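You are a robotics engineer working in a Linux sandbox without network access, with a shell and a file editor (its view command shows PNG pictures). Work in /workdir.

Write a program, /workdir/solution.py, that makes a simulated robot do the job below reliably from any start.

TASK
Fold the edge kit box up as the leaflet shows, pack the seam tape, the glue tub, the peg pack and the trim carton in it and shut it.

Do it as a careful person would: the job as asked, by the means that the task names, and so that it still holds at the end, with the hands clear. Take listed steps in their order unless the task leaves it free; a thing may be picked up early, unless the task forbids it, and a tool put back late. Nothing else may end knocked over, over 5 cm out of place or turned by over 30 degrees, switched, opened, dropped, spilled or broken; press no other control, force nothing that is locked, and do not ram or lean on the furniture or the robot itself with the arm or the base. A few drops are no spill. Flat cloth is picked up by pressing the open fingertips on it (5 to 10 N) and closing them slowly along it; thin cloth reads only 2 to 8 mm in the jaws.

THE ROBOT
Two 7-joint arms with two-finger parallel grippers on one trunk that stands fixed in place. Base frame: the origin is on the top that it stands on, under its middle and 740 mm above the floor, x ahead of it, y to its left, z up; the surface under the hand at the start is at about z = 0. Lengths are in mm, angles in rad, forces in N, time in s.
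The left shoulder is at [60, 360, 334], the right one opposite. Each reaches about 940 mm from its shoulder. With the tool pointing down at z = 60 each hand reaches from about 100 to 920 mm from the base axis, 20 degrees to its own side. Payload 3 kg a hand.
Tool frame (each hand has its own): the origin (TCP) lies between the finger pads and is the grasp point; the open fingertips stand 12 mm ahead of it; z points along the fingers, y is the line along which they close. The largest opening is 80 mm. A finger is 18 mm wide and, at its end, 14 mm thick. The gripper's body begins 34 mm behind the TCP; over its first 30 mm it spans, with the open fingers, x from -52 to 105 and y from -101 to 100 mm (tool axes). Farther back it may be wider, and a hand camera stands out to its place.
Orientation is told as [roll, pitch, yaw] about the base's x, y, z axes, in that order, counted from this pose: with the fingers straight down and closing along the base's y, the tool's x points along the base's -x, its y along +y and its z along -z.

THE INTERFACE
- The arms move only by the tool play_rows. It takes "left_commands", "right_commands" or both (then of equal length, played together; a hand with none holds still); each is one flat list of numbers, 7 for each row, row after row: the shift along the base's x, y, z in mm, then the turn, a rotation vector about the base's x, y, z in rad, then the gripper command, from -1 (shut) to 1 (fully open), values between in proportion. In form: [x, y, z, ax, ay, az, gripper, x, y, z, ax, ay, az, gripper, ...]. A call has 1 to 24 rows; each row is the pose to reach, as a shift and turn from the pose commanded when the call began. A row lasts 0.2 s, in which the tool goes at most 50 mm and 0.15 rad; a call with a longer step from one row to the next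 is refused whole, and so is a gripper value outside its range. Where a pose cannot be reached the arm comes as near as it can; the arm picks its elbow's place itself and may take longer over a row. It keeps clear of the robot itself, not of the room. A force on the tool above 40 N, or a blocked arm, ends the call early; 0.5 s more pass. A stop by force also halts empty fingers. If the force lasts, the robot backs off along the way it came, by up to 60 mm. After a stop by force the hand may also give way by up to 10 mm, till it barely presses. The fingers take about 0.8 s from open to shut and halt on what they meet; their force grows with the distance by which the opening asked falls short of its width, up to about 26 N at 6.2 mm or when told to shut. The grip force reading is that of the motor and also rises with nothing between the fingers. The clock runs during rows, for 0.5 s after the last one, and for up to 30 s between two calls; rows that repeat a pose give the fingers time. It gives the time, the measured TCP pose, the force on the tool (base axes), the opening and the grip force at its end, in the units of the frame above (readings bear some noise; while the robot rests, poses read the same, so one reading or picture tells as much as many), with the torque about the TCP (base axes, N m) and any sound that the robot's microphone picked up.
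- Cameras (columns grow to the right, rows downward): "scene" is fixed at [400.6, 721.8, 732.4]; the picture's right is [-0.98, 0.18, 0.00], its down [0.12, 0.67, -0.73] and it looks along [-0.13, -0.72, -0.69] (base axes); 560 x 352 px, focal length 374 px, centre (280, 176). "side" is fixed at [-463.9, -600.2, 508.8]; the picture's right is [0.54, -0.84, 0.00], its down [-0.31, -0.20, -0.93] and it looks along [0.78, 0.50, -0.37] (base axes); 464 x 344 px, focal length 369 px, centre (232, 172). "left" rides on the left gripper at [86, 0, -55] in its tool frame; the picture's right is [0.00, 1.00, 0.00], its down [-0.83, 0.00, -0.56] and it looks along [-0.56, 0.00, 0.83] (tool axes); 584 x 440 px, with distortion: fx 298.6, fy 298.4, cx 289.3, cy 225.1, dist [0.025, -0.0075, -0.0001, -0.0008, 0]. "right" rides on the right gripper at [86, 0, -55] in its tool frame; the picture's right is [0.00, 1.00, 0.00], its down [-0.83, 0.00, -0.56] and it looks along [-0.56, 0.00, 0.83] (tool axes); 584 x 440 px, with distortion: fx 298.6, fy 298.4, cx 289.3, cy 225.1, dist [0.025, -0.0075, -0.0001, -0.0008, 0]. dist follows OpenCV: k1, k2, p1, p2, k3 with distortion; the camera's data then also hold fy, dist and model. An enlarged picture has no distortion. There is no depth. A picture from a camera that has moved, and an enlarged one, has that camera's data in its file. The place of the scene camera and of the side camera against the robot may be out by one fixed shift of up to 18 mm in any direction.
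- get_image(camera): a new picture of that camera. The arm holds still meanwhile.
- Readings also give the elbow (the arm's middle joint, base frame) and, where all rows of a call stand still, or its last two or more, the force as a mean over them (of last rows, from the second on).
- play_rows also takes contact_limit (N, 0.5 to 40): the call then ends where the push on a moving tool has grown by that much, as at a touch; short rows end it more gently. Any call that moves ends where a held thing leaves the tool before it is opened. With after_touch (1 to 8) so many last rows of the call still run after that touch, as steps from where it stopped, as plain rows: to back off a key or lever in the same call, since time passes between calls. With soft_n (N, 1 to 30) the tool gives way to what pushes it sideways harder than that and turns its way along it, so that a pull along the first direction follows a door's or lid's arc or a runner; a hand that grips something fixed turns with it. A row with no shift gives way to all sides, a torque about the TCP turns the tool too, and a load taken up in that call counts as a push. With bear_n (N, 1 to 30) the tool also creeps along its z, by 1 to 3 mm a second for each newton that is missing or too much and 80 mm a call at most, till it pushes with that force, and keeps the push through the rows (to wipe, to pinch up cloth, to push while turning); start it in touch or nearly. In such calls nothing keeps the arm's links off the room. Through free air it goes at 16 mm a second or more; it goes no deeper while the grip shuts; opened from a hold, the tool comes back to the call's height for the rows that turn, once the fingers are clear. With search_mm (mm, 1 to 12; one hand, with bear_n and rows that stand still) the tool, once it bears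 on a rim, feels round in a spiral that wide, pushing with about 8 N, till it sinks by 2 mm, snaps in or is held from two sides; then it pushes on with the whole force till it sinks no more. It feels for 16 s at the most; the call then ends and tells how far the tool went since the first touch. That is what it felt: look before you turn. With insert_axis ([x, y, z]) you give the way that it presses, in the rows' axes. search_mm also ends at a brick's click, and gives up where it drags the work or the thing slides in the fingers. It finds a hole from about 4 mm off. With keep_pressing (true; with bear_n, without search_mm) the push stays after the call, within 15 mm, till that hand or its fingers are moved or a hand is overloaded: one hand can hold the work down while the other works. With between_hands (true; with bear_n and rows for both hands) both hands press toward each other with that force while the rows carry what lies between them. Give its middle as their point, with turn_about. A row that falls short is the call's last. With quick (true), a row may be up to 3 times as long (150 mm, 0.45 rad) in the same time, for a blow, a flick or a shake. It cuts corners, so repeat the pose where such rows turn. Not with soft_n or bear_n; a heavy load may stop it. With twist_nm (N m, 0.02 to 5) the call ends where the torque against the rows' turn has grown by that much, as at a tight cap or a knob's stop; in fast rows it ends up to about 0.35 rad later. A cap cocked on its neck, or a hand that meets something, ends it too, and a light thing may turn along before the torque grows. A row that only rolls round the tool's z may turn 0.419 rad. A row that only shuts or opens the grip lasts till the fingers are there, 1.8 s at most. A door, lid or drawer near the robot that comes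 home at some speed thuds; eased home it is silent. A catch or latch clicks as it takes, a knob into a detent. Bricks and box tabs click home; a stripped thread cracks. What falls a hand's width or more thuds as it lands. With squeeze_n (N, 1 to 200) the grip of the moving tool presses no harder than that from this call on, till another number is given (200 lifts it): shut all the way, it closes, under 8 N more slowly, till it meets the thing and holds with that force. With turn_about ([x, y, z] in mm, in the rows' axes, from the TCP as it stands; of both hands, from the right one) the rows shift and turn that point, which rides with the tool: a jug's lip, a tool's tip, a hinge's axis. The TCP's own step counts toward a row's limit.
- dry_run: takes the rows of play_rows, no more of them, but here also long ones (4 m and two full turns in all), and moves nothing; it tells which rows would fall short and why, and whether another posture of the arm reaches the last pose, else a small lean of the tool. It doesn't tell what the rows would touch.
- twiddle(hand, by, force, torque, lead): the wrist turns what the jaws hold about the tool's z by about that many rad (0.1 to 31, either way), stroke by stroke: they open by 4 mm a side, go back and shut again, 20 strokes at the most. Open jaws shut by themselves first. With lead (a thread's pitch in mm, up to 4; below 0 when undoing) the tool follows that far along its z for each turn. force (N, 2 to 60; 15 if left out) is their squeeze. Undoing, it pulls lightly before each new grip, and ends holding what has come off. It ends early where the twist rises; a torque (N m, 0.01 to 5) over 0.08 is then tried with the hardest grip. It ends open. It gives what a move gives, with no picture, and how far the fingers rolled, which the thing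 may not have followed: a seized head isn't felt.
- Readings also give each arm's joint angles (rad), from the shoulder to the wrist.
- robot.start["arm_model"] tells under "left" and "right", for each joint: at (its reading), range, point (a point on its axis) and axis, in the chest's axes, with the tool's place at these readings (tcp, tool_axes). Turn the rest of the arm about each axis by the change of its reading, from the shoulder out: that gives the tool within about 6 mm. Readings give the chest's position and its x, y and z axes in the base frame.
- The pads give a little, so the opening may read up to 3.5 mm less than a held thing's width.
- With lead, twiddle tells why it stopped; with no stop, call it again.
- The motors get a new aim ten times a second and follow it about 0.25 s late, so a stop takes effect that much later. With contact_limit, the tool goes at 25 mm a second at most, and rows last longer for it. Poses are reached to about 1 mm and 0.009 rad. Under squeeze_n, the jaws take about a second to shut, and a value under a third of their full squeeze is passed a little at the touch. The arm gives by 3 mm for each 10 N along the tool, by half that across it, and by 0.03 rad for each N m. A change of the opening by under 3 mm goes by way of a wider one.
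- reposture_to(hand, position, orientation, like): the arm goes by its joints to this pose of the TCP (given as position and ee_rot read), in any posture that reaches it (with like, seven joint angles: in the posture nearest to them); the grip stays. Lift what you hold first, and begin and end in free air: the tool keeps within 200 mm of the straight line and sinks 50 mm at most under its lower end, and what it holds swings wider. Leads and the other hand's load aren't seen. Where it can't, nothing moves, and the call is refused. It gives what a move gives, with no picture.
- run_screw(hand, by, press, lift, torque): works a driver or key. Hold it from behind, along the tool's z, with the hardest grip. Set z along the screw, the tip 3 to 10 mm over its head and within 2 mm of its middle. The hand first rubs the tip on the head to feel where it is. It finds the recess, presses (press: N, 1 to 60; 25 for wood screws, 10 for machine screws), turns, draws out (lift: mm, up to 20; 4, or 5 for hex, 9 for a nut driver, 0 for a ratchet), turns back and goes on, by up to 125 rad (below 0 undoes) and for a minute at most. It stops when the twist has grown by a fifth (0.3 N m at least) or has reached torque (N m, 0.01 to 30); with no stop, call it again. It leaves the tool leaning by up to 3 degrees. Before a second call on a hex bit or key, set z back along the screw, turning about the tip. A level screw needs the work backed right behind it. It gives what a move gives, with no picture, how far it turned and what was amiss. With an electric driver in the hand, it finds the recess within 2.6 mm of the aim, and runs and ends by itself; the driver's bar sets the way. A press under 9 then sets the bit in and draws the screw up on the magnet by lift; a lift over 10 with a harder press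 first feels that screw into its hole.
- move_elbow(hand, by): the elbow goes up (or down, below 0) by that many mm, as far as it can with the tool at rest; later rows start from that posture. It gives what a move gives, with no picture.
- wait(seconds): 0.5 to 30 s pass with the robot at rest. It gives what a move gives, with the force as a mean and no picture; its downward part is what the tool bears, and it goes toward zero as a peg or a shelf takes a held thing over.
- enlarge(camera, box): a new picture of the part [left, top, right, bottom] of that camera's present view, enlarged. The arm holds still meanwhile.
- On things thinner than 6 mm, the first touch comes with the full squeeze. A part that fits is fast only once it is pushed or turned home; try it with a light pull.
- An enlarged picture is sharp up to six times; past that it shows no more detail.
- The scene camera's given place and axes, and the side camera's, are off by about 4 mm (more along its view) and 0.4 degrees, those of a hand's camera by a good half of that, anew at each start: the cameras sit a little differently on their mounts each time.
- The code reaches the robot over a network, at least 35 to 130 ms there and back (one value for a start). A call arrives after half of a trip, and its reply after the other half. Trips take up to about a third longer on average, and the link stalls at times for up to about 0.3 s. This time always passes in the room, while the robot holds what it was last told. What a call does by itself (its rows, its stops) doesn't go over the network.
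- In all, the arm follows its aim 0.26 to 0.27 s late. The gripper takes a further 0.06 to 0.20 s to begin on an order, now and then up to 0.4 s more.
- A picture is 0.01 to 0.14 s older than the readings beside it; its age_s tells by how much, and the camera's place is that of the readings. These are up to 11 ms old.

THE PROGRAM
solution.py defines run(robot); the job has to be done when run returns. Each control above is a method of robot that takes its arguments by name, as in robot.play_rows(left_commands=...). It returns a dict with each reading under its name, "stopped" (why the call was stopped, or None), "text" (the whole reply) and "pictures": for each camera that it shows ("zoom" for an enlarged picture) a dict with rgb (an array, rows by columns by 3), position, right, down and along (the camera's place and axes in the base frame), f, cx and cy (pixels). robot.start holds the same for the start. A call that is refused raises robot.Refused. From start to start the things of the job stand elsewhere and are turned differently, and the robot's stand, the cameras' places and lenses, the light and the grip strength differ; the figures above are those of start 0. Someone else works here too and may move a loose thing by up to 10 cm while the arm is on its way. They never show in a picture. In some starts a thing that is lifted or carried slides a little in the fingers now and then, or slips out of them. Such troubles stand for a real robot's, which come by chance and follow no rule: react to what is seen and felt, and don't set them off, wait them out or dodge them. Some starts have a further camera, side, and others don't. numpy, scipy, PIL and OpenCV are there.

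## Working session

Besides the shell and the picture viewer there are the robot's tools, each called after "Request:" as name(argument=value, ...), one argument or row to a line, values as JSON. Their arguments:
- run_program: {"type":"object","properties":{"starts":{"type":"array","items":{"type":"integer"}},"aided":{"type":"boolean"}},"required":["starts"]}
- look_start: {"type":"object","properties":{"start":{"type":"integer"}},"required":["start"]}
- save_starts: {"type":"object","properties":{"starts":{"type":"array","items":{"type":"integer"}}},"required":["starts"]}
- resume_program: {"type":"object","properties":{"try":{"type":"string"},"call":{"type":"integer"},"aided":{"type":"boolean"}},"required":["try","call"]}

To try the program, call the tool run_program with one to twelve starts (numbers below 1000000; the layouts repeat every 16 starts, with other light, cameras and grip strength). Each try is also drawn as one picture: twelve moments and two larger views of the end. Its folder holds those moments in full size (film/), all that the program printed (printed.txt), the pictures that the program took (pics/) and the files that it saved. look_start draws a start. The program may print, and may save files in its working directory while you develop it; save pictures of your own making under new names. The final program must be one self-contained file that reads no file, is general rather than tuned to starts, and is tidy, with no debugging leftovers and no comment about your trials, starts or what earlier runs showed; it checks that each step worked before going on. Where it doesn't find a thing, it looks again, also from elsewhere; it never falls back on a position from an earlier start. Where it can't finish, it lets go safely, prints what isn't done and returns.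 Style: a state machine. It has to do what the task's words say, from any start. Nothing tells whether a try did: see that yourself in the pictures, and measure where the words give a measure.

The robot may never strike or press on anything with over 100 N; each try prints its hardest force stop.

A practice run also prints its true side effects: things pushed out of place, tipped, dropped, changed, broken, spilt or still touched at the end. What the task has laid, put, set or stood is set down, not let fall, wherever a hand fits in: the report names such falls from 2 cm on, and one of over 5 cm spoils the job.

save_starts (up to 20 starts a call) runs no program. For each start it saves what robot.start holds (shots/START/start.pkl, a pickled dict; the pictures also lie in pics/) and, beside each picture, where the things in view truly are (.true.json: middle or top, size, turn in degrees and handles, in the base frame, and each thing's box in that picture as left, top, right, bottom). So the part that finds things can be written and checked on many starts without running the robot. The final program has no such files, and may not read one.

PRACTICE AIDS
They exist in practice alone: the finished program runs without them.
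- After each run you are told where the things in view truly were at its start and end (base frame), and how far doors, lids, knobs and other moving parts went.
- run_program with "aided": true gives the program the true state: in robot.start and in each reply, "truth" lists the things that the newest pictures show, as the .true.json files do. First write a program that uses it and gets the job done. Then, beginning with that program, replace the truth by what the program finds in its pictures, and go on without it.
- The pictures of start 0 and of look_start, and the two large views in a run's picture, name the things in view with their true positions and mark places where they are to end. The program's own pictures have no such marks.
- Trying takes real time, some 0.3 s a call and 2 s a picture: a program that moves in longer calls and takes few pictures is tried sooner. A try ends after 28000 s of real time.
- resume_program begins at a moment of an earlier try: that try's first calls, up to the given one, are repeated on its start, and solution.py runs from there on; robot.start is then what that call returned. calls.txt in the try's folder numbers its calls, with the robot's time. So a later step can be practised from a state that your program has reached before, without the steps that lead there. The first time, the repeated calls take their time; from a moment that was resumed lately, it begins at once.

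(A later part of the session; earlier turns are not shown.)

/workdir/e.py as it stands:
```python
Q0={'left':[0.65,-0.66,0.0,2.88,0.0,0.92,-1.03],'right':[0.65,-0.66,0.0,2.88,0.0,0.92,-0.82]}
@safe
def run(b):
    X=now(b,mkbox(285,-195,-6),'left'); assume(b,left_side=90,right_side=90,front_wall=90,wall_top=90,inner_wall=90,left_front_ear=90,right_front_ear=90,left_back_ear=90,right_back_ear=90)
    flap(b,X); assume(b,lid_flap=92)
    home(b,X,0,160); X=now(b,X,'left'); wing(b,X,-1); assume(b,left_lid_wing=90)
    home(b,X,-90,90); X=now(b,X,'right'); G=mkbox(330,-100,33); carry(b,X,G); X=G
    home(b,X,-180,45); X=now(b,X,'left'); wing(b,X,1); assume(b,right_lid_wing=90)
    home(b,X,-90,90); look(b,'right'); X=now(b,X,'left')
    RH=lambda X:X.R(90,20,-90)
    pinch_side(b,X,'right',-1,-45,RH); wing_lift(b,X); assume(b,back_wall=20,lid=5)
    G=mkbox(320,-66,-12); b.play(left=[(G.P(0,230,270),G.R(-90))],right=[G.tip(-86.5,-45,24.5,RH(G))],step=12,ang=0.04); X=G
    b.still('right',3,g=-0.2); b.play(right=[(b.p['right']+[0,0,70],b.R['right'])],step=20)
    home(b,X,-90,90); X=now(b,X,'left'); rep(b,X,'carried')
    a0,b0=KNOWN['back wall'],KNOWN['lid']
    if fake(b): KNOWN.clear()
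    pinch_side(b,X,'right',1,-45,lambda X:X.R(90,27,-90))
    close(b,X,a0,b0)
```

```bash
cd /workdir && ls && wc -l base.py steps.py e.py opt.py plan.py kin.py && cat base.py
```

```text
L.sh
L2.sh
armsim.py
base.py
e.py
e1.py
fake.py
fk.sh
kin.py
lib_img.py
mk.sh
mont.py
opt.py
pics
plan.py
runs
shots
solution.py
start0
steps.py
tmp
  186 base.py
  269 steps.py
   18 e.py
   85 opt.py
   37 plan.py
   39 kin.py
  634 total
import numpy as np, math, json, time
from scipy.spatial.transform import Rotation as Rot
np.set_printoptions(precision=1,suppress=True,linewidth=200)
R0=np.diag([-1.,1.,-1.])
HANDS=('left','right')
LOG=open('log.txt','w')
def log(*a): print(*a,file=LOG,flush=True)
def rot_of(rpy): return Rot.from_euler('xyz',rpy).as_matrix()@R0
def rv(v): return Rot.from_rotvec(v).as_matrix()
def Rz(a): return rv([0,0,a])
def Ry(a): return rv([0,a,0])
def Rx(a): return rv([a,0,0])
D=math.radians
def cosd(a): return math.cos(D(a))
def sind(a): return math.sin(D(a))
STRICT=[True]
class B:
    def __init__(s,robot):
        s.r=robot; s.last=dict(robot.start); s.p={}; s.R={}; s.g={}; s.n=0
        for h in HANDS:
            s.sync(h); s.g[h]=min(1,max(-1,robot.start[h+'_grip_width']/40-1))
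            if s.g[h]<-0.9: s.g[h]=-1
    def sync(s,h):
        s.p[h]=np.array(s.last[h+'_position'],float); s.R[h]=rot_of(s.last[h+'_ee_rot'])
    def pos(s,h): return np.array(s.last[h+'_position'],float)
    def rot(s,h): return rot_of(s.last[h+'_ee_rot'])
    def force(s,h): return np.array(s.last.get(h+'_mean force',s.last[h+'_force']),float)
    def dense(s,h,wps,step,ang):
        K=[(s.p[h],s.R[h],s.g[h])]
        for w in wps: K.append((np.array(w[0],float),w[1],w[2] if len(w)>2 else K[-1][2]))
        A=[Rot.from_matrix(b[1]@a[1].T).as_rotvec() for a,b in zip(K,K[1:])]
        L=[max(np.linalg.norm(b[0]-a[0])/step,np.linalg.norm(w)/ang,1.0 if np.linalg.norm(b[0]-a[0])+np.linalg.norm(w)<1e-6 else 0) for a,b,w in zip(K,K[1:],A)]
        C=np.r_[0,np.cumsum(L)]; T=C[-1]; ts=[]; t=0; v=0; v0=min(1,5/step)
        while t<T-1e-6:
            v=min(1,v+max(v0,0.34),max(v0,0.4*(T-t))); t=min(T,t+v); ts.append(t)
        out=[]
        for t in ts:
            i=min(len(L)-1,max(0,int(np.searchsorted(C,t-1e-9)-1))); u=(t-C[i])/max(L[i],1e-9)
            out.append((K[i][0]+(K[i+1][0]-K[i][0])*u,rv(A[i]*u)@K[i][1],K[i+1][2]))
        return out
    def rows(s,h,ws):
        return [float(x) for p,R,g in ws for x in list(p-s.p[h])+list(Rot.from_matrix(R@s.R[h].T).as_rotvec())+[g]]
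    def play(s,step=35,ang=0.12,left=None,right=None,**kw):
        P={h:s.dense(h,w,step,ang) for h,w in(('left',left),('right',right)) if w is not None}
        n=max(len(v) for v in P.values())
        for h in P: P[h]+=[P[h][-1]]*(n-len(P[h]))
        for i in range(0,n,24):
            s.last=s.r.play_rows(**{h+'_commands':s.rows(h,P[h][i:i+24]) for h in P},**kw); s.n+=1
            for h in P: s.p[h],s.R[h],s.g[h]=P[h][i:i+24][-1]
            short='out of reach' in s.last['text']
            if s.last['stopped'] or 'bear_n' in kw or short:
                for h in P: s.sync(h)
            t=s.last['text']; extra=[l for l in t.split('\n') if not l.startswith(('left_','right_','clock','chest','left joints','right joints','stops so'))]
            extra=[l[:200] for l in extra if l and 'as much as was asked' not in l]
            if extra: log('   NOTE',extra)
            if short and STRICT[0]: raise RuntimeError('reach')
            if s.last['stopped'] or short: break
        for h in P:
            if np.linalg.norm(s.force(h))<2.5 and np.linalg.norm(s.pos(h)-s.p[h])>2.5: log('   resync',h,s.pos(h)-s.p[h]); s.sync(h)
        return s.last
    def posture(s,h,p,R):
        sg=1 if h=='right' else -1; a=sg*math.atan2(p[1]+360*sg,p[0]-60)
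        q7=a-sg*math.atan2(-R[1,0],-R[0,0]); q7=(q7+3.9)%(2*math.pi)-3.9
        t=s.last['clock']
        s.last=s.r.reposture_to(hand=h,position=[float(v) for v in p],orientation=[float(v) for v in Rot.from_matrix(R@R0).as_euler('xyz')],like=[a,-0.3,0,2.6,0,0.8,float(np.clip(q7,-3.5,2))]); s.n+=1
        s.sync(h); log('   posture',h,s.last[h+'_joint angles'],round(s.last['clock']-t,1),s.pos(h)-p)
    def move(s,h,p,R=None,g=None,**kw):
        return s.play(**{h:[(p,s.R[h] if R is None else R,s.g[h] if g is None else g)]},**kw)
    def still(s,h,n=3,g=None,**kw):
        return s.play(step=1,**{h:[(s.p[h],s.R[h],s.g[h] if g is None else g)]*n},**kw)
    def fix(s,h,p,R):
        for _ in range(2):
            e=p-s.pos(h); E=R@s.rot(h).T
            if np.linalg.norm(e)<0.25: break
            s.move(h,s.p[h]+e,E@s.R[h],step=2)
        s.p[h]=np.array(p); s.R[h]=R
def angles(r):
    t=r.get('truth') or []
    o={x['name'][13:].replace('right','R').replace('left','L').replace(' ',''):x['now'] for x in t if 'now' in x}
    b=[x for x in t if x['name']=='edge kit box']
    return ' '.join(f'{k}={v:.1f}' for k,v in sorted(o.items()) if abs(v)>0.5)+(f" | box {b[0]['centre'][0]:.0f},{b[0]['centre'][1]:.0f} {b[0]['yaw']:.0f}"+(f" t{b[0]['tilt']}" if b[0]['tilt'] else '') if b else '')
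class Box:
    def __init__(s,r):
        b=[x for x in r['truth'] if x['name']=='edge kit box'][0]
        s.o=np.array([b['centre'][0],b['centre'][1],0.]); s.yaw=D(b['yaw']); s.Q=Rz(s.yaw)
    def P(s,x,y,z): return s.o+s.Q@np.array([x,y,z],float)
    def loc(s,p): return s.Q.T@(p-s.o)
    def R(s,yaw=0,lean=0,toward=0):
        t=D(toward); return s.Q@rv(np.array([-math.sin(t),math.cos(t),0])*D(lean))@Rz(D(yaw))@R0
    def tip(s,x,y,z,R): return (s.P(x,y,z)-12*R[:,2],R)
def look(b,cam,box=None):
    r=b.r.get_image(camera=cam) if box is None else b.r.enlarge(camera=cam,box=box)
    b.n+=1; b.last['truth']=r['truth']; return r
def zoom_at(b,cam,P,half):
    pic=b.r.start['pictures'][cam]
    d=np.array(P)-pic['position']; z=d@pic['along']
    u=pic['cx']+pic['f']*(d@pic['right'])/z; v=pic['cy']+pic['f']*(d@pic['down'])/z
    h=half*pic['f']/z
    return look(b,cam,[int(u-h*1.5),int(v-h),int(u+h*1.5),int(v+h)])
def report(b,X,tag):
    f=lambda v:'('+','.join(f'{x:.1f}' for x in v)+')'
    log(b.n,tag,*[h[0].upper()+f(X.loc(b.pos(h)+12*b.rot(h)[:,2]))+' F'+f(X.Q.T@b.force(h)) for h in('right','left')],'|',angles(b.last))
def ang(b,name):
    for x in b.last.get('truth') or []:
        if x['name']=='edge kit box '+name: return x['now']
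    return float('nan')
# ---------- geometry
def mir(P): return [(-x,y) for x,y in P][::-1]
_E=[(89.5,78.5),(134,78.5),(134,114),(124,134),(89.5,134)]
_W=[(81.5,135),(95,140),(106,150),(115,163),(121.5,180),(121.5,260),(81.5,277)]
def rect(x0,x1,y0,y1): return [(x0,y0),(x1,y0),(x1,y1),(x0,y1)]
PAN={'base':(None,None,None,rect(-86.5,86.5,-81.5,81.5)),
 'right side':('base',(86.5,0),(1,0),rect(86.5,135.5,-78.5,78.5)),'left side':('base',(-86.5,0),(-1,0),rect(-135.5,-86.5,-78.5,78.5)),
 'right back ear':('right side',(0,78.5),(0,1),_E),'left back ear':('left side',(0,78.5),(0,1),mir(_E)),
 'right front ear':('right side',(0,-78.5),(0,-1),[(x,-y) for x,y in _E]),'left front ear':('left side',(0,-78.5),(0,-1),[(-x,-y) for x,y in _E]),
 'front wall':('base',(0,-81.5),(0,-1),rect(-87,87,-130.5,-81.5)),'wall top':('front wall',(0,-130.5),(0,-1),rect(-84,84,-137.4,-130.5)),
 'inner wall':('wall top',(0,-137.4),(0,-1),[(-81,-184),(81,-184),(83,-137.4),(-83,-137.4)]),
 'back wall':('base',(0,81.5),(0,1),rect(-86.5,86.5,81.5,130.5)),'lid':('back wall',(0,130.5),(0,1),rect(-81.5,81.5,130.5,283.4)),
 'right lid wing':('lid',(81.5,0),(1,0),_W),'left lid wing':('lid',(-81.5,0),(-1,0),mir(_W)),
 'lid flap':('lid',(0,283.4),(0,1),[(-77,283.4),(77,283.4),(65,323.4),(-65,323.4)])}
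def frames(A):
    T={'base':(np.eye(3),np.zeros(3))}
    for n,(par,h,u,_) in PAN.items():
        if par:
            h=np.array([*h,1.5]); Q=rv(np.array([u[1],-u[0],0])*D(A.get(n,0))); R,t=T[par]; T[n]=(R@Q,t+R@(h-Q@h))
    return T
def outline(n,step=5):
    P=np.array(PAN[n][3],float); o=[]
    for a,b in zip(P,np.roll(P,-1,0)):
        k=max(1,int(np.linalg.norm(b-a)/step)); o+=[a+(b-a)*i/k for i in range(k)]
    return np.c_[np.array(o),np.full(len(o),1.5)]
OUT={n:outline(n) for n in PAN}
HB={'body':((0,0,-67),(20,102,33)),'mid':((0,0,-72),(31,55,28)),'small':((-40,0,-61),(12,18,19)),'cam':((90,0,-62),(15,18,18)),'brk':((50,0,-76),(30,8,12))}
def hand_sdf(P,p,R):
    L=(P-p)@R; o={}
    for n,(c,h) in HB.items():
        q=np.abs(L-c)-h; o[n]=(np.linalg.norm(np.maximum(q,0),axis=1)+np.minimum(q.max(1),0)).min()
    o['wrist']=(np.linalg.norm(L-np.c_[np.zeros((len(L),2)),np.clip(L[:,2],-225,-135)],axis=1)-46).min()
    n=min(o,key=o.get); return o[n],n
def _hp():
    o=[]
    for c,h in HB.values():
        g=[np.linspace(-v,v,max(2,int(v/6)+1)) for v in h]; G=np.array(np.meshgrid(*g)).reshape(3,-1).T
        o.append(G[(np.abs(np.abs(G)-h)<1e-6).sum(1)>=2]+c)
    o.append([(46*math.cos(a),46*math.sin(a),z) for a in np.arange(0,6.28,0.4) for z in range(-260,-100,25)])
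    return np.vstack(o)
HP=_hp()
KNOWN={}
def remember(r):
    for x in r.get('truth') or []:
        if 'now' in x: KNOWN[x['name'][13:]]=x['now']
def clearance(b,X):
    remember(b.last); T=frames(KNOWN); s=''
    H={h:(b.pos(h),b.rot(h)) for h in HANDS}
    for h,o in(HANDS,HANDS[::-1]):
        d,n=hand_sdf(HP@H[o][1].T+H[o][0],*H[h])
        if d<12: s+=f' !{h}.{n}-hand {d:.0f}'
        for pn in PAN:
            d,n=hand_sdf((OUT[pn]@T[pn][0].T+T[pn][1])@X.Q.T+X.o,*H[h])
            if d<4: s+=f' !{h[0]}.{n}-{pn} {d-1.5:.0f}'
    return s
def short(A):
    ab=lambda n:''.join(w[0] for w in n.split()).upper() if n not in('lid',) else 'LID'
    return ' '.join(f'{ab(k)}={v:.0f}' for k,v in A.items() if abs(v)>1.5)
T00=time.time()
def rep(b,X,tag,hs=HANDS):
    if type(b.r).__name__=='Fake':
        if not tag.startswith(('edge','handover','lift')): log(f't{b.last["clock"]:.0f}',tag[:22].ljust(22),b.r.take(),clearance(b,X),'L',b.last['left_joint angles'],'R',b.last['right_joint angles'])
        return
    f=lambda v:'('+','.join(f'{x:.1f}' for x in v)+')'
    c=clearance(b,X); bx=[x for x in b.last.get('truth') or [] if x['name']=='edge kit box']
    log(f'{b.n} t{b.last["clock"]:.0f}/{time.time()-T00:.0f}',tag,*[h[0].upper()+f(X.loc(b.pos(h)+12*b.rot(h)[:,2]))+' F'+f(X.Q.T@b.force(h)) for h in hs],'|',short({k:KNOWN[k] for k in PAN if k in KNOWN}),
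        f"| {bx[0]['centre'][0]:.0f},{bx[0]['centre'][1]:.0f},{bx[0]['yaw']:.0f}"+(f" t{bx[0]['tilt']}" if bx[0]['tilt'] else '') if bx else '',c,f"q5 {b.last['left_joint angles'][4]:.1f},{b.last['right_joint angles'][4]:.1f} el {np.linalg.norm(np.subtract(b.last['left_elbow'],b.last['right_elbow'])):.0f}")
def true_box(r):
    remember(r); X=Box(r); T=frames(KNOWN); a=[];w=[]
    C={'right side':(111,0),'left side':(-111,0),'front wall':(0,-106),'back wall':(0,106),'lid':(0,207),'wall top':(0,-134),'lid flap':(0,303.4)}
    for x in r['truth']:
        n=x['name'][13:]
        if x['name']=='edge kit box': a.append((0,0)); w.append(x['centre'][:2])
        elif n in C: a.append((T[n][0]@[*C[n],1.5]+T[n][1])[:2]); w.append(x['centre'][:2])
    if len(a)>2:
        a=np.array(a,float); w=np.array(w,float); a0=a-a.mean(0); w0=w-w.mean(0)
        X.yaw=math.atan2((a0[:,0]*w0[:,1]-a0[:,1]*w0[:,0]).sum(),(a0*w0).sum()); X.Q=Rz(X.yaw); X.o=np.r_[w.mean(0),0]-X.Q@np.r_[a.mean(0),0]
    return X
def wait(b,t): b.last=b.r.wait(seconds=t); b.n+=1
DOWN=[0,0,-1]
```

```bash
cd /workdir && cat steps.py
```

```text
class Fail(Exception): pass
def hold(b,X,h,x,y,R,z=3,F=25,high=110):
    b.play(**{h:[X.tip(x,y,high,R)+(-1,),X.tip(x,y,z+10,R)]})
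    b.move(h,*X.tip(x,y,z-8,R),contact_limit=3,step=2)
    b.still(h,4,bear_n=F,keep_pressing=True,insert_axis=DOWN); rep(b,X,'hold',[h])
def up(b,h,z):
    b.sync(h); b.move(h,[*b.p[h][:2],z],step=20)
class Crease:
    """frame on a hinge: u outward, v along, z up"""
    def __init__(s,X,x,y,deg,cam_in,w,m=1):
        s.o=X.P(x,y,0); s.Q=X.Q@Rz(D(deg)); s.base=R0 if cam_in else Rz(math.pi)@R0; s.m=m; s.g=w/40-1
        s.half=w/2+12.3; s.ax=[float(v) for v in -s.Q[:,0]]
    def corner(s,k): return s.base.T@np.array([-8.5,k*s.m*s.half,-12])
    def pose(s,k,p,yaw=0,roll=0,lean=0):
        R=s.Q@Rz(D(yaw*s.m))@Rx(D(roll*s.m))@Ry(D(lean))@s.base
        return (s.o+s.Q@np.array(p,float)-R@s.corner(k),R,s.g)
    def where(s,b,h,k): return s.Q.T@(b.pos(h)+b.rot(h)@s.corner(k)-s.o)
def lift(b,X,h,C,L,plan,F0=8,high=110):
    v=C.m*C.half; ya=math.degrees(2.7/C.half); ro=math.degrees(2.3/C.half); kw=dict(insert_axis=C.ax)
    b.play(**{h:[C.pose(1,[L+6,v,high],ya),C.pose(1,[L+6,v,7],ya)]})
    P=C.pose(1,[L+4,v,1.0],ya,-0.5); b.move(h,*P,step=1.5); b.fix(h,*P[:2])
    b.move(h,b.p[h]-10*C.Q[:,0],step=0.8,contact_limit=2.5)
    b.still(h,5,bear_n=F0,**kw); a=C.where(b,h,1); rep(b,X,f'edge {a}',[h])
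    a=a+[0,0,4.5]
    b.play(**{h:[C.pose(1,a,ya,ro-0.5),C.pose(1,a,0,ro-0.5)]},step=1,ang=0.016*52/C.half,bear_n=F0,**kw)
    a=C.where(b,h,-1); th=math.degrees(4.5/L)
    b.move(h,*C.pose(-1,a,-ya,ro-0.5),step=1,ang=0.018*52/C.half,bear_n=F0,**kw); a0=C.where(b,h,-1); rep(b,X,f'handover {a0}',[h])
    for t,F,st in plan:
        n=4; pts=[b.p[h]+C.Q@[L*(cosd(u)-cosd(th)),0,L*(sind(u)-sind(th))] for u in np.linspace(th,t,n+1)[1:]]; th=t
        b.play(**{h:[(p,b.R[h]) for p in pts]},step=st,bear_n=F,**kw); a=C.where(b,h,-1); rep(b,X,f'lift {t} {a}',[h])
        if b.force(h)@C.Q[:,0]<1.2: raise Fail('lift')
    return a0[0]-L
def fold_pose(C,L,t,du,d=10,lean_max=20):
    lam=float(np.clip((t-60)/78*lean_max,0,lean_max))
    if t<=90+lam: p=np.array([L*cosd(t)+1.5*sind(t)-d*sind(lam),0,1.5+L*sind(t)-1.5*cosd(t)-d*cosd(lam)])
    else: p=np.array([(L-d)*cosd(t)+1.5*sind(t),0,1.5+(L-d)*sind(t)-1.5*cosd(t)])
    return C.pose(0,p+[du,0,0],lean=lam)
def side(b,X,s):
    RH=X.R(0,10,120) if s>0 else X.R(-180,15,50)
    C=Crease(X,86.5*s,-20,0 if s>0 else 180,True,80,m=s)
    b.play(left=[X.tip(-45*s,45,70,RH)+(-1,)],right=[C.pose(0,[60,0,70])])
    hold(b,X,'left',-45*s,45,RH,high=30)
    du=lift(b,X,'right',C,49,((14,11,1.3),(35,12,2)),high=30)
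    b.play(right=[fold_pose(C,49,t,du,d=min(10,5+(t-45)/8),lean_max=22) for t in range(45,141,5)],step=5); wait(b,6); rep(b,X,'over')
    b.play(right=[fold_pose(C,49,t,du,lean_max=22) for t in range(135,59,-15)],step=8); rep(b,X,'let go',['right'])
    b.sync('left'); b.play(**{h:[([*b.p[h][:2],120],b.R[h])] for h in HANDS},step=20)
def put(X,p,R,c): return (X.P(*p)-R@np.array(c,float),R)
def ear_pose(X,sx,sy,f,off=0,w=45,z=30):
    e=np.array([-sx*sind(f),sy*cosd(f)]); n=np.array([sx*cosd(f),sy*sind(f)])
    r=np.interp(f,[0,60,90,90.01,130],[40,44,48,35.7,40])
    c=np.array([86.5*sx,78.5*sy])+r*e+(1.5+off)*n
    R=X.R(-90*sy,np.interp(f,[0,100],[0,20]),90*sy)
    if sx<0: R=Ry(D(np.interp(f,[0,70],[8,0])))@R
    return put(X,(*c,z),R,(-8.5,sx*sy*(w/2+(12.3 if f>90 else 0)),12))+(w/40-1,)
def ear(b,X,sx,sy,top,G=None):
    h,o=('right','left') if sy<0 else ('left','right'); y=-25*sy
    RH=lambda X:X.R(90*sy,15,-90*sy); P=ear_pose(G or X,sx,sy,0,20)
    b.play(**{h:[(P[0]+[0,0,55],)+P[1:]],o:[X.tip(90*sx,y,80,RH(X))+(0,)]})
    b.play(**{o:[X.tip(90*sx,y,24,RH(X))]},step=20)
    b.play(**{o:[X.tip(86.5*sx,y,24,RH(X))+(-1,)]*5},squeeze_n=200); rep(b,X,f'pinch {b.last[o+"_grip_width"]}')
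    if G:
        X=G; b.play(**{o:[X.tip(86.5*sx,y,24.5,RH(X))]},step=10,ang=0.04); rep(b,X,'carried')
    b.play(**{h:[P]},step=20)
    b.play(**{h:[ear_pose(X,sx,sy,f) for f in np.linspace(0,top,29)]},step=6); rep(b,X,f'ear')
    wait(b,4)
    b.play(**{h:[ear_pose(X,sx,sy,f) for f in np.linspace(top,60,8)]},step=10); rep(b,X,'back')
    b.still(o,3,g=0)
    b.play(**{k:[(b.p[k]+[0,0,55],b.R[k])] for k in HANDS},step=20); rep(b,X,'let go')
def roll_pt(f,r):
    return np.array([-81.5+7*sind(f/2)+r*sind(f)-1.5*cosd(f),50.5+7*cosd(f/2)+r*cosd(f)+1.5*sind(f)])
def front(b,X):
    h='right'; RH=X.R(-180,15,90); C=Crease(X,0,-81.5,-90,False,80,m=-1); L=105.5
    b.play(left=[X.tip(-35,52,95,RH)+(-1,)],right=[C.pose(0,[L+8,0,70])])
    hold(b,X,'left',-35,52,RH,high=30,z=6)
    du=lift(b,X,h,C,L,((8,7,1.5),(19,6,2.2),(30,4.5,2.5)),high=30)
    P=[]
    for t in range(35,91,5):
        k=float(np.clip((t-45)/45,0,1)); R=X.R(90*(1+k),10*k,-45); d=np.interp(t,[30,55],[5,13])
        reach=8.5*cosd(90*k)+6.15*sind(90*k)
        P.append(put(X,(46,-81.5-du-(L-1)*cosd(t)-1.5*sind(t)-reach,1.5+(L-1)*sind(t)-d),R,(0,-46.15,12)))
    for q in(P[:3],P[3:8],P[8:]):
        b.play(right=q,step=8); rep(b,X,'rise')
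    lead=lambda f,r:put(X,(46,*(roll_pt(f,r)-[du,0])),R,(0,-52.3,12))
    for fs in((10,20,30),(40,50,60),(70,80,88)):
        b.play(right=[lead(f,33) for f in fs],step=4); rep(b,X,f'roll {fs[-1]}')
def tuck(b,X):
    h='right'
    pad=lambda y,z,w,l:put(X,(46,y,z),X.R(180,l,-60),(0,-w/2,12))+(w/40-1,)
    b.play(right=[pad(-53+2*u,54-6*u,80-30*u,10) for u in np.linspace(0,1,7)[1:]],step=1.5); rep(b,X,'narrow')
    b.play(right=[pad(-50,38,46,6)],step=2.5); rep(b,X,'down')
    b.play(right=[pad(-54,24,36,0)],step=2.5); rep(b,X,'down')
    b.sync('left'); b.play(left=[(b.p['left']+[0,0,25],b.R['left'])],step=20); rep(b,X,'holder off')
    b.play(right=[pad(-86+w,24,w,0) for w in(32,28,24,20,16)],step=1); rep(b,X,f'close {b.last["right_grip_width"]} {b.last["right_finger_force"]}')
    b.still(h,6,g=-1,squeeze_n=200); rep(b,X,f'shut {b.last["right_grip_width"]} {b.last["right_finger_force"]}')
    b.still(h,4,g=-0.3); rep(b,X,'open')
def fake(b): return type(b.r).__name__=='Fake'
def assume(b,**A):
    if fake(b): KNOWN.update({k.replace('_',' '):v for k,v in A.items()})
def now(b,X,cam=None):
    if fake(b): return X
    if cam: look(b,cam)
    return true_box(b.last)
def home(b,X,yl,yr):
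    W={}
    for h,y,yaw in(('left',170,yl),('right',-170,yr)):
        a=math.degrees(math.atan2(-b.R[h][1,0],-b.R[h][0,0])); a=(a+(250 if h=='left' else 110))%360-(250 if h=='left' else 110); e=yaw+math.degrees(X.yaw)
        p=np.array([310,y,260.]); W[h]=[(b.p[h]+(p-b.p[h])*u,Rz(D(a+(e-a)*u))@R0) for u in(1/3,2/3,1)]
    b.play(**W,ang=0.14)
    for h in HANDS:
        q=b.last[h+'_joint angles']
        if abs(q[2])>0.04 or abs(q[4])>0.08: b.posture(h,b.p[h],b.R[h])
    rep(b,X,'home')
def pinch_side(b,X,h,sx,y,R):
    b.play(**{h:[X.tip(87*sx,y,80,R(X))+(-0.2,),X.tip(87*sx,y,24,R(X))]},step=20)
    b.play(**{h:[X.tip(86.5*sx,y,24,R(X))+(-1,)]*4},squeeze_n=200); rep(b,X,f'pinch {b.last[h+"_grip_width"]}')
def back_ear(b,X,sx,top=156):
    h='left'; P=ear_pose(X,sx,1,0,15)
    b.play(left=[(P[0]+[0,0,55],)+P[1:],P],step=25)
    b.play(left=[ear_pose(X,sx,1,f) for f in np.linspace(0,top,31)],step=6); rep(b,X,f'ear')
    wait(b,4)
    b.play(left=[ear_pose(X,sx,1,f) for f in np.linspace(top,70,8)],step=10); rep(b,X,'back')
    b.play(left=[(b.p[h]+[0,0,55],b.R[h])],step=20)
def crease(b,X,h,C,L,plan,top,o,hx,hy,RH,lean=18,rest=50):
    b.play(**{o:[X.tip(hx,hy,90,RH)+(-1,)],h:[C.pose(0,[L+10,0,70])]})
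    hold(b,X,o,hx,hy,RH,high=30)
    du=lift(b,X,h,C,L,plan,high=30)
    b.play(**{h:[fold_pose(C,L,t,du,d=min(10,5+(t-45)/8),lean_max=lean) for t in np.linspace(45,top,20)]},step=5); wait(b,5); rep(b,X,'over')
    b.play(**{h:[fold_pose(C,L,t,du,lean_max=lean) for t in np.linspace(top,rest,6)]},step=8); rep(b,X,'let go',[h])
    b.sync(o); b.play(**{k:[([*b.p[k][:2],120],b.R[k])] for k in HANDS},step=20)
WING=((14,13,1.2),(35,13,1.8))
def flap(b,X):
    crease(b,X,'left',Crease(X,0,283.4,90,False,80,m=1),40,WING,160,'right',3,165,X.R(93,14,-118),rest=75,lean=21)
def wing(b,X,s):
    if s<0: crease(b,X,'left',Crease(X,-81.5,220,180,False,44,m=-1),40,WING,156,'right',45,164,X.R(160,7,180),rest=70,lean=14)
    else: crease(b,X,'left',Crease(X,81.5,220,0,False,44,m=1),40,WING,156,'right',-45,163,X.R(45,10,-125),rest=70,lean=20)
def behind(X,y,z,lean,w=40,x=0):
    """left hand, fingers side by side: their front edge at (y, z)"""
    return put(X,(x,y,z),X.R(-90,lean,90),(-8.5,0,12))+(w/40-1,)
def before(X,y,z,lean,w=40,x=0):
    return put(X,(x,y,z),X.R(90,lean,-90),(-8.5,0,12))+(w/40-1,)
def raise_wall(b,X,last=(90,98,106)):
    P=lambda t:behind(X,81.5+np.interp(t,[0,8,25,40],[222,214,207,203])*cosd(t),2+np.interp(t,[0,25,40],[216,208,203])*sind(t)-np.interp(t,[50,70],[0,9]),np.interp(t,[30,70],[0,10]))
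    b.play(left=[behind(X,312,70,0),behind(X,312,6,0)],step=25)
    b.play(left=[behind(X,308,2.5,0),behind(X,300,2.5,0)],step=3); rep(b,X,'flap touched',['left'])
    for ts in((3,6,10,15),(20,25,30,40),(50,60,70,80),last):
        if not ts: break
        b.play(left=[P(t) for t in ts],step=6 if ts[0]<10 else 12); rep(b,X,f'raise {ts[-1]}')
    wait(b,4)
    b.play(left=[P(t) for t in np.linspace((last or [80])[-1],(last or [80])[-1]*0.45,6)],step=15); rep(b,X,'let go',['left'])
    b.play(left=[(b.p['left']+X.Q@[0,10,50],b.R['left'])])
def chain(al,be,s,ps=0,r=0):
    """point on the outside of the lid (s from its hinge) or of the flap (r from its hinge)"""
    u=lambda a:np.array([cosd(a),sind(a)]); a=al+be; last=a+ps if r else a
    return np.array([81.5,1.5])+49*u(al)+s*u(a)+r*u(a+ps)+1.5*u(last-90)
def lift_lid(b,X,a0=0,b0=0,ps=61,yaw=0):
    def P(al,be,d,g=-1,off=0):
        y,z=chain(al,be,153)-1.5*np.array([sind(al+be),-cosd(al+be)])+(28+off)*np.array([cosd(d),sind(d)])
        return (X.P(0,y,z),X.R(yaw,90-d,90),g)
    d=max(80,a0+b0+ps+8)
    b.play(left=[P(a0,b0,d,-0.1,60),P(a0,b0,d,-0.1)],step=25)
    b.play(left=[P(a0,b0,d)]*4,squeeze_n=200); rep(b,X,f'flap pinch {b.last["left_grip_width"]}')
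    b.play(left=[P(a0+5,12,d+5),P(25,20,97),P(40,22,105)],step=8); rep(b,X,'lifted')
    b.play(left=[P(52,22,110),P(64,22,115)],step=10); rep(b,X,'lifted'); wait(b,3)
    b.play(left=[P(50,18,108),P(38,12,100)],step=10); rep(b,X,'eased')
    b.play(left=[P(38,12,100,0.3)]*3); b.play(left=[P(38,12,95,0.3,60)],step=20); rep(b,X,'free')
def corner(X,al,be,s,lean):
    return behind(X,*chain(al,be,s),lean)
def swing(b,X,a0,b0,s=100):
    y,z=chain(a0,b0,153)
    b.play(left=[behind(X,y+45,z+70,15),behind(X,y+35,z-25,22)],step=25)
    low=lambda al,be:behind(X,*(chain(al,be,153)-14*np.array([cosd(68),sind(68)])),22)
    b.play(left=[low(a0,b0),low(a0+8,b0+6),low(48,18)],step=10); rep(b,X,'raise 66')
    b.play(left=[corner(X,60,20,138,22),corner(X,70,22,130,22),corner(X,85,22,118,22),corner(X,90,25,110,22)],step=12); rep(b,X,'raise 115')
    b.play(left=[corner(X,90,36,s,20)],step=8); rep(b,X,'swing 36')
    b.still('right',3,g=-0.3); b.play(right=[(b.p['right']-50*b.R['right'][:,2],b.R['right']),before(X,-125,110,15)],step=20); look(b,'right'); rep(b,X,'holder off')
    for t in(48,58,68): b.play(left=[corner(X,90,t,s,15)],step=8); rep(b,X,f'swing {t}',['left'])
    look(b,'right'); look(b,'left'); look(b,'scene')
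def tuck_flap(b,X,ps=51):
    Rp=lambda X,y,z:put(X,(35,y,z),X.R(90,33,-68),(-8.5,0,12))+(-1,)
    b.still('right',3,g=-0.3); b.play(right=[X.tip(86.5,-70,70,X.R(90,28,-90)),Rp(X,-125,110)],step=20); rep(b,X,'holder off')
    for t in(48,58,66): b.play(left=[behind(X,*chain(90,t,93),15,x=-20*(t-36)/30)],step=8)
    X=now(b,X,'right'); rep(b,X,'swung')
    F=lambda be,ps,r=24:Rp(X,*chain(90,be,152.9,ps,r))
    p=F(67,ps+4); b.play(right=[(p[0]+X.Q@[0,-8,14],)+p[1:]],step=20); b.play(right=[p],step=4); rep(b,X,'caught')
    b.play(left=[(b.p['left']+X.Q@[0,10,20],b.R['left']),behind(X,95,90,22,x=-10),behind(X,92,36,22,x=-10)],step=20); b.play(left=[behind(X,83.5,36,22,x=-10)],step=4); rep(b,X,'backed')
    for be,ps in((69,68),(70,80),(70,92),(70,105),(74,104),(77,101),(80,98)):
        b.play(right=[F(be,ps)],step=3); rep(b,X,f'flap {be} {ps}')
    b.play(right=[(b.p['right']+X.Q@[0,-8,4],b.R['right']),Rp(X,-80,100)],step=20); rep(b,X,'above'); wait(b,3); look(b,'right'); rep(b,X,'above')
    b.play(right=[Rp(X,-50,98)],step=20)
    b.move('right',*Rp(X,-50,58),step=5); rep(b,X,'pressed')
    b.still('right',8,bear_n=10,insert_axis=DOWN); rep(b,X,'pressed')
    b.sync('right'); b.play(**{h:[(b.p[h]+[0,0,80],b.R[h])] for h in HANDS},step=20); look(b,'right'); rep(b,X,'off')
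    for k in range(3): wait(b,20); rep(b,X,'later')
def edge_pose(X,x,y,z,R):
    return (X.P(x,y,z)-R@np.array([-8.5,0,12]),R)
def mkbox(x,y,d):
    X=Box.__new__(Box); X.o=np.array([x,y,0.]); X.yaw=D(d); X.Q=Rz(X.yaw); return X
def drag(b,X,G,lean=35,ys=-75.2):
    h='right'; R=X.R(90,lean,90)
    b.play(right=[edge_pose(X,0,ys,50,R)+(1,),edge_pose(X,0,ys,8,R)],step=25); b.fix(h,*edge_pose(X,0,ys,8,R))
    b.move(h,*edge_pose(X,0,ys,-3,R),contact_limit=3,step=1)
    b.still(h,3,bear_n=4,insert_axis=DOWN)
    b.still(h,4,g=-1,squeeze_n=15)
    e=X.loc(b.pos(h)+b.rot(h)@[-8.5,0,12]); log('slot grip',e,b.force(h),b.last['right_grip_width'])
    b.move(h,b.p[h]+[0,0,3],step=2)
    b.move(h,*edge_pose(G,e[0],e[1],e[2]+3,G.R(90,lean,90)),step=10,ang=0.04); rep(b,G,'moved',[h]); log(b.last['right_grip_width'])
    b.move(h,b.p[h]-[0,0,2],step=2); b.still(h,3,g=1); up(b,h,120)
def safe(f):
    def run(robot):
        b=B(robot)
        try: f(b)
        except (Fail,RuntimeError) as e: log('FAILED',e)
    return run

def carry(b,X,G,sx=1,lean=18,keep=False):
    RH=lambda X:X.R(90,lean,-90)
    pinch_side(b,X,'right',sx,-45,RH)
    b.play(right=[G.tip(86.5*sx,-45,24.5,RH(G))],step=12,ang=0.04); rep(b,G,'carried')
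    if not keep:
        b.still('right',3,g=-0.2); b.play(right=[(b.p['right']+[0,0,70],b.R['right'])],step=20)
def straddle(X,A,Bp,yaw=0,x=0):
    d=np.array(A)-Bp; w=float(np.hypot(*d)); l=math.degrees(math.atan2(d[1],d[0]))
    return put(X,(x,*A),X.R(yaw,l,-90),(0,w/2*(1 if yaw==0 else -1),12))+(w/40-1,)
def shut(b,X,yaw=0):
    wide=lambda al,be,s,w=80,l=0:straddle(X,chain(al,be,s),chain(al,be,s)-w*np.array([cosd(l),sind(l)]),yaw)
    p=wide(54,44,135); b.play(right=[(p[0]+X.Q@[0,15,60],)+p[1:]],step=30); b.play(right=[(p[0]+X.Q@[0,15,0],)+p[1:]],step=15); rep(b,X,'behind lid')
    b.play(right=[p,wide(65,48,133),wide(78,52,130),wide(88,56,127),wide(90,62,125),wide(90,68,125)],step=6); X=now(b,X,'right'); rep(b,X,'swung')
    b.play(left=[behind(X,110,100,25),behind(X,100,36,25)],step=20); b.play(left=[behind(X,83.5,36,25)],step=2); rep(b,X,'backed')
    S=lambda be,ps,r=20:straddle(X,chain(90,be,125),chain(90,be,152.9,ps,r),yaw)
    b.play(right=[wide(90,68,125,w,0) for w in(70,60,50)],step=2); rep(b,X,'narrow')
    for be,ps,r in((68,62,20),(68,75,20),(68,90,20),(68,106,20),(73,106,18),(77,103,16),(80,99,16)):
        b.play(right=[S(be,ps,r)],step=2); rep(b,X,f'flap {be} {ps}')
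    b.play(right=[wide(90,80,125,w,l) for w,l in((40,20),(50,14),(60,10))],step=2); rep(b,X,'flap free')
    b.play(left=[behind(X,100,36,25)],step=6)
    b.play(right=[wide(90,85,125,60,8),wide(90,89.5,125,60,8)],step=2); rep(b,X,'down')
    b.still('right',8,bear_n=10,insert_axis=DOWN); rep(b,X,'pressed'); wait(b,4)
    b.sync('right'); b.play(**{h:[(b.p[h]+[0,0,30],b.R[h])] for h in HANDS},step=5); rep(b,X,'off')
    b.play(**{h:[(b.p[h]+[0,0,130],b.R[h])] for h in HANDS},step=25); look(b,'right'); rep(b,X,'off')
    for k in range(3): wait(b,15); rep(b,X,'later')

def wing_lift(b,X):
    def P(al,be,tilt,g=-1,off=0):
        y,z=chain(al,be,120)+(33.5+off)*np.array([-sind(al+be),cosd(al+be)])
        return (X.P(81.5,y,z),X.R(-90,tilt,-90),g)
    b.play(left=[P(0,0,0,-0.2,55),P(0,0,0,-0.2)],step=25)
    b.play(left=[P(0,0,0)]*5,squeeze_n=14); rep(b,X,f'wing pinch {b.last["left_grip_width"]}')
    b.play(left=[P(1,6,4),P(4,14,9),P(14,20,16)],step=6); rep(b,X,'lifted')
    b.play(left=[P(28,20,22),P(42,20,28),P(56,20,35)],step=8); rep(b,X,'lifted'); wait(b,3)
    b.play(left=[P(44,16,27),P(32,12,18),P(24,8,12)],step=8); rep(b,X,'eased')
    b.play(left=[P(24,8,12,-0.2)]*3); b.play(left=[P(24,8,12,-0.2,60)],step=20); rep(b,X,'free')
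def close(b,X,a0,b0,s=94):
    y,z=chain(a0,b0,153); xl=-10
    cn=lambda al,be,s,l:behind(X,*chain(al,be,s),l,w=60,x=xl)
    b.play(left=[behind(X,y+35,z+70,10,60,xl),behind(X,y+25,z-25,20,60,xl)],step=25)
    low=lambda al,be:behind(X,*(chain(al,be,153)-16*np.array([cosd(70),sind(70)])),20,60,xl)
    b.play(left=[low(a0,b0),low(a0+8,b0+6),low(40,15),low(48,18)],step=10); rep(b,X,'raise 66')
    b.play(left=[cn(60,20,136,22),cn(70,22,128,22),cn(85,22,115,22),cn(90,25,105,24)],step=12); rep(b,X,'raise 115')
    b.play(left=[cn(90,38,s,28)],step=8); rep(b,X,'swing 38')
    Rp=lambda y,z:put(X,(0,y,z),X.R(90,41,-90),(8.5,0,12))+(0.5,)
    b.still('right',3,g=-0.3); b.play(right=[X.tip(86.5,-72,75,X.R(90,28,-90)),Rp(-84,80),Rp(-79,60)],step=20); rep(b,X,'holder off')
    b.move('right',*Rp(-79,46),contact_limit=3,step=2); b.still('right',4,bear_n=12,keep_pressing=True,insert_axis=DOWN); rep(b,X,'standing')
    for t in(50,60,68,72,76,80,83): b.play(left=[cn(90,t,s,28)],step=4); rep(b,X,f'swing {t}')
    b.sync('right'); b.play(right=[(b.p['right']+X.Q@[0,-4,12],b.R['right']),Rp(-125,90)],step=6); look(b,'right'); rep(b,X,'right off')
    b.play(left=[cn(90,87,s,28),cn(90,89.5,s,28)],step=2); rep(b,X,'down')
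    b.still('left',8,bear_n=10,insert_axis=DOWN); rep(b,X,'pressed'); wait(b,4)
    b.sync('left')
    for dz in(3,3,4,10): b.play(left=[(b.p['left']+[0,0,dz],b.R['left'])],step=2); wait(b,1); rep(b,X,'easing',['left'])
    b.play(left=[(b.p['left']+X.Q@[0,40,130],b.R['left'])],step=25); look(b,'left'); rep(b,X,'off')
    for k in range(2): wait(b,20); rep(b,X,'later')
```

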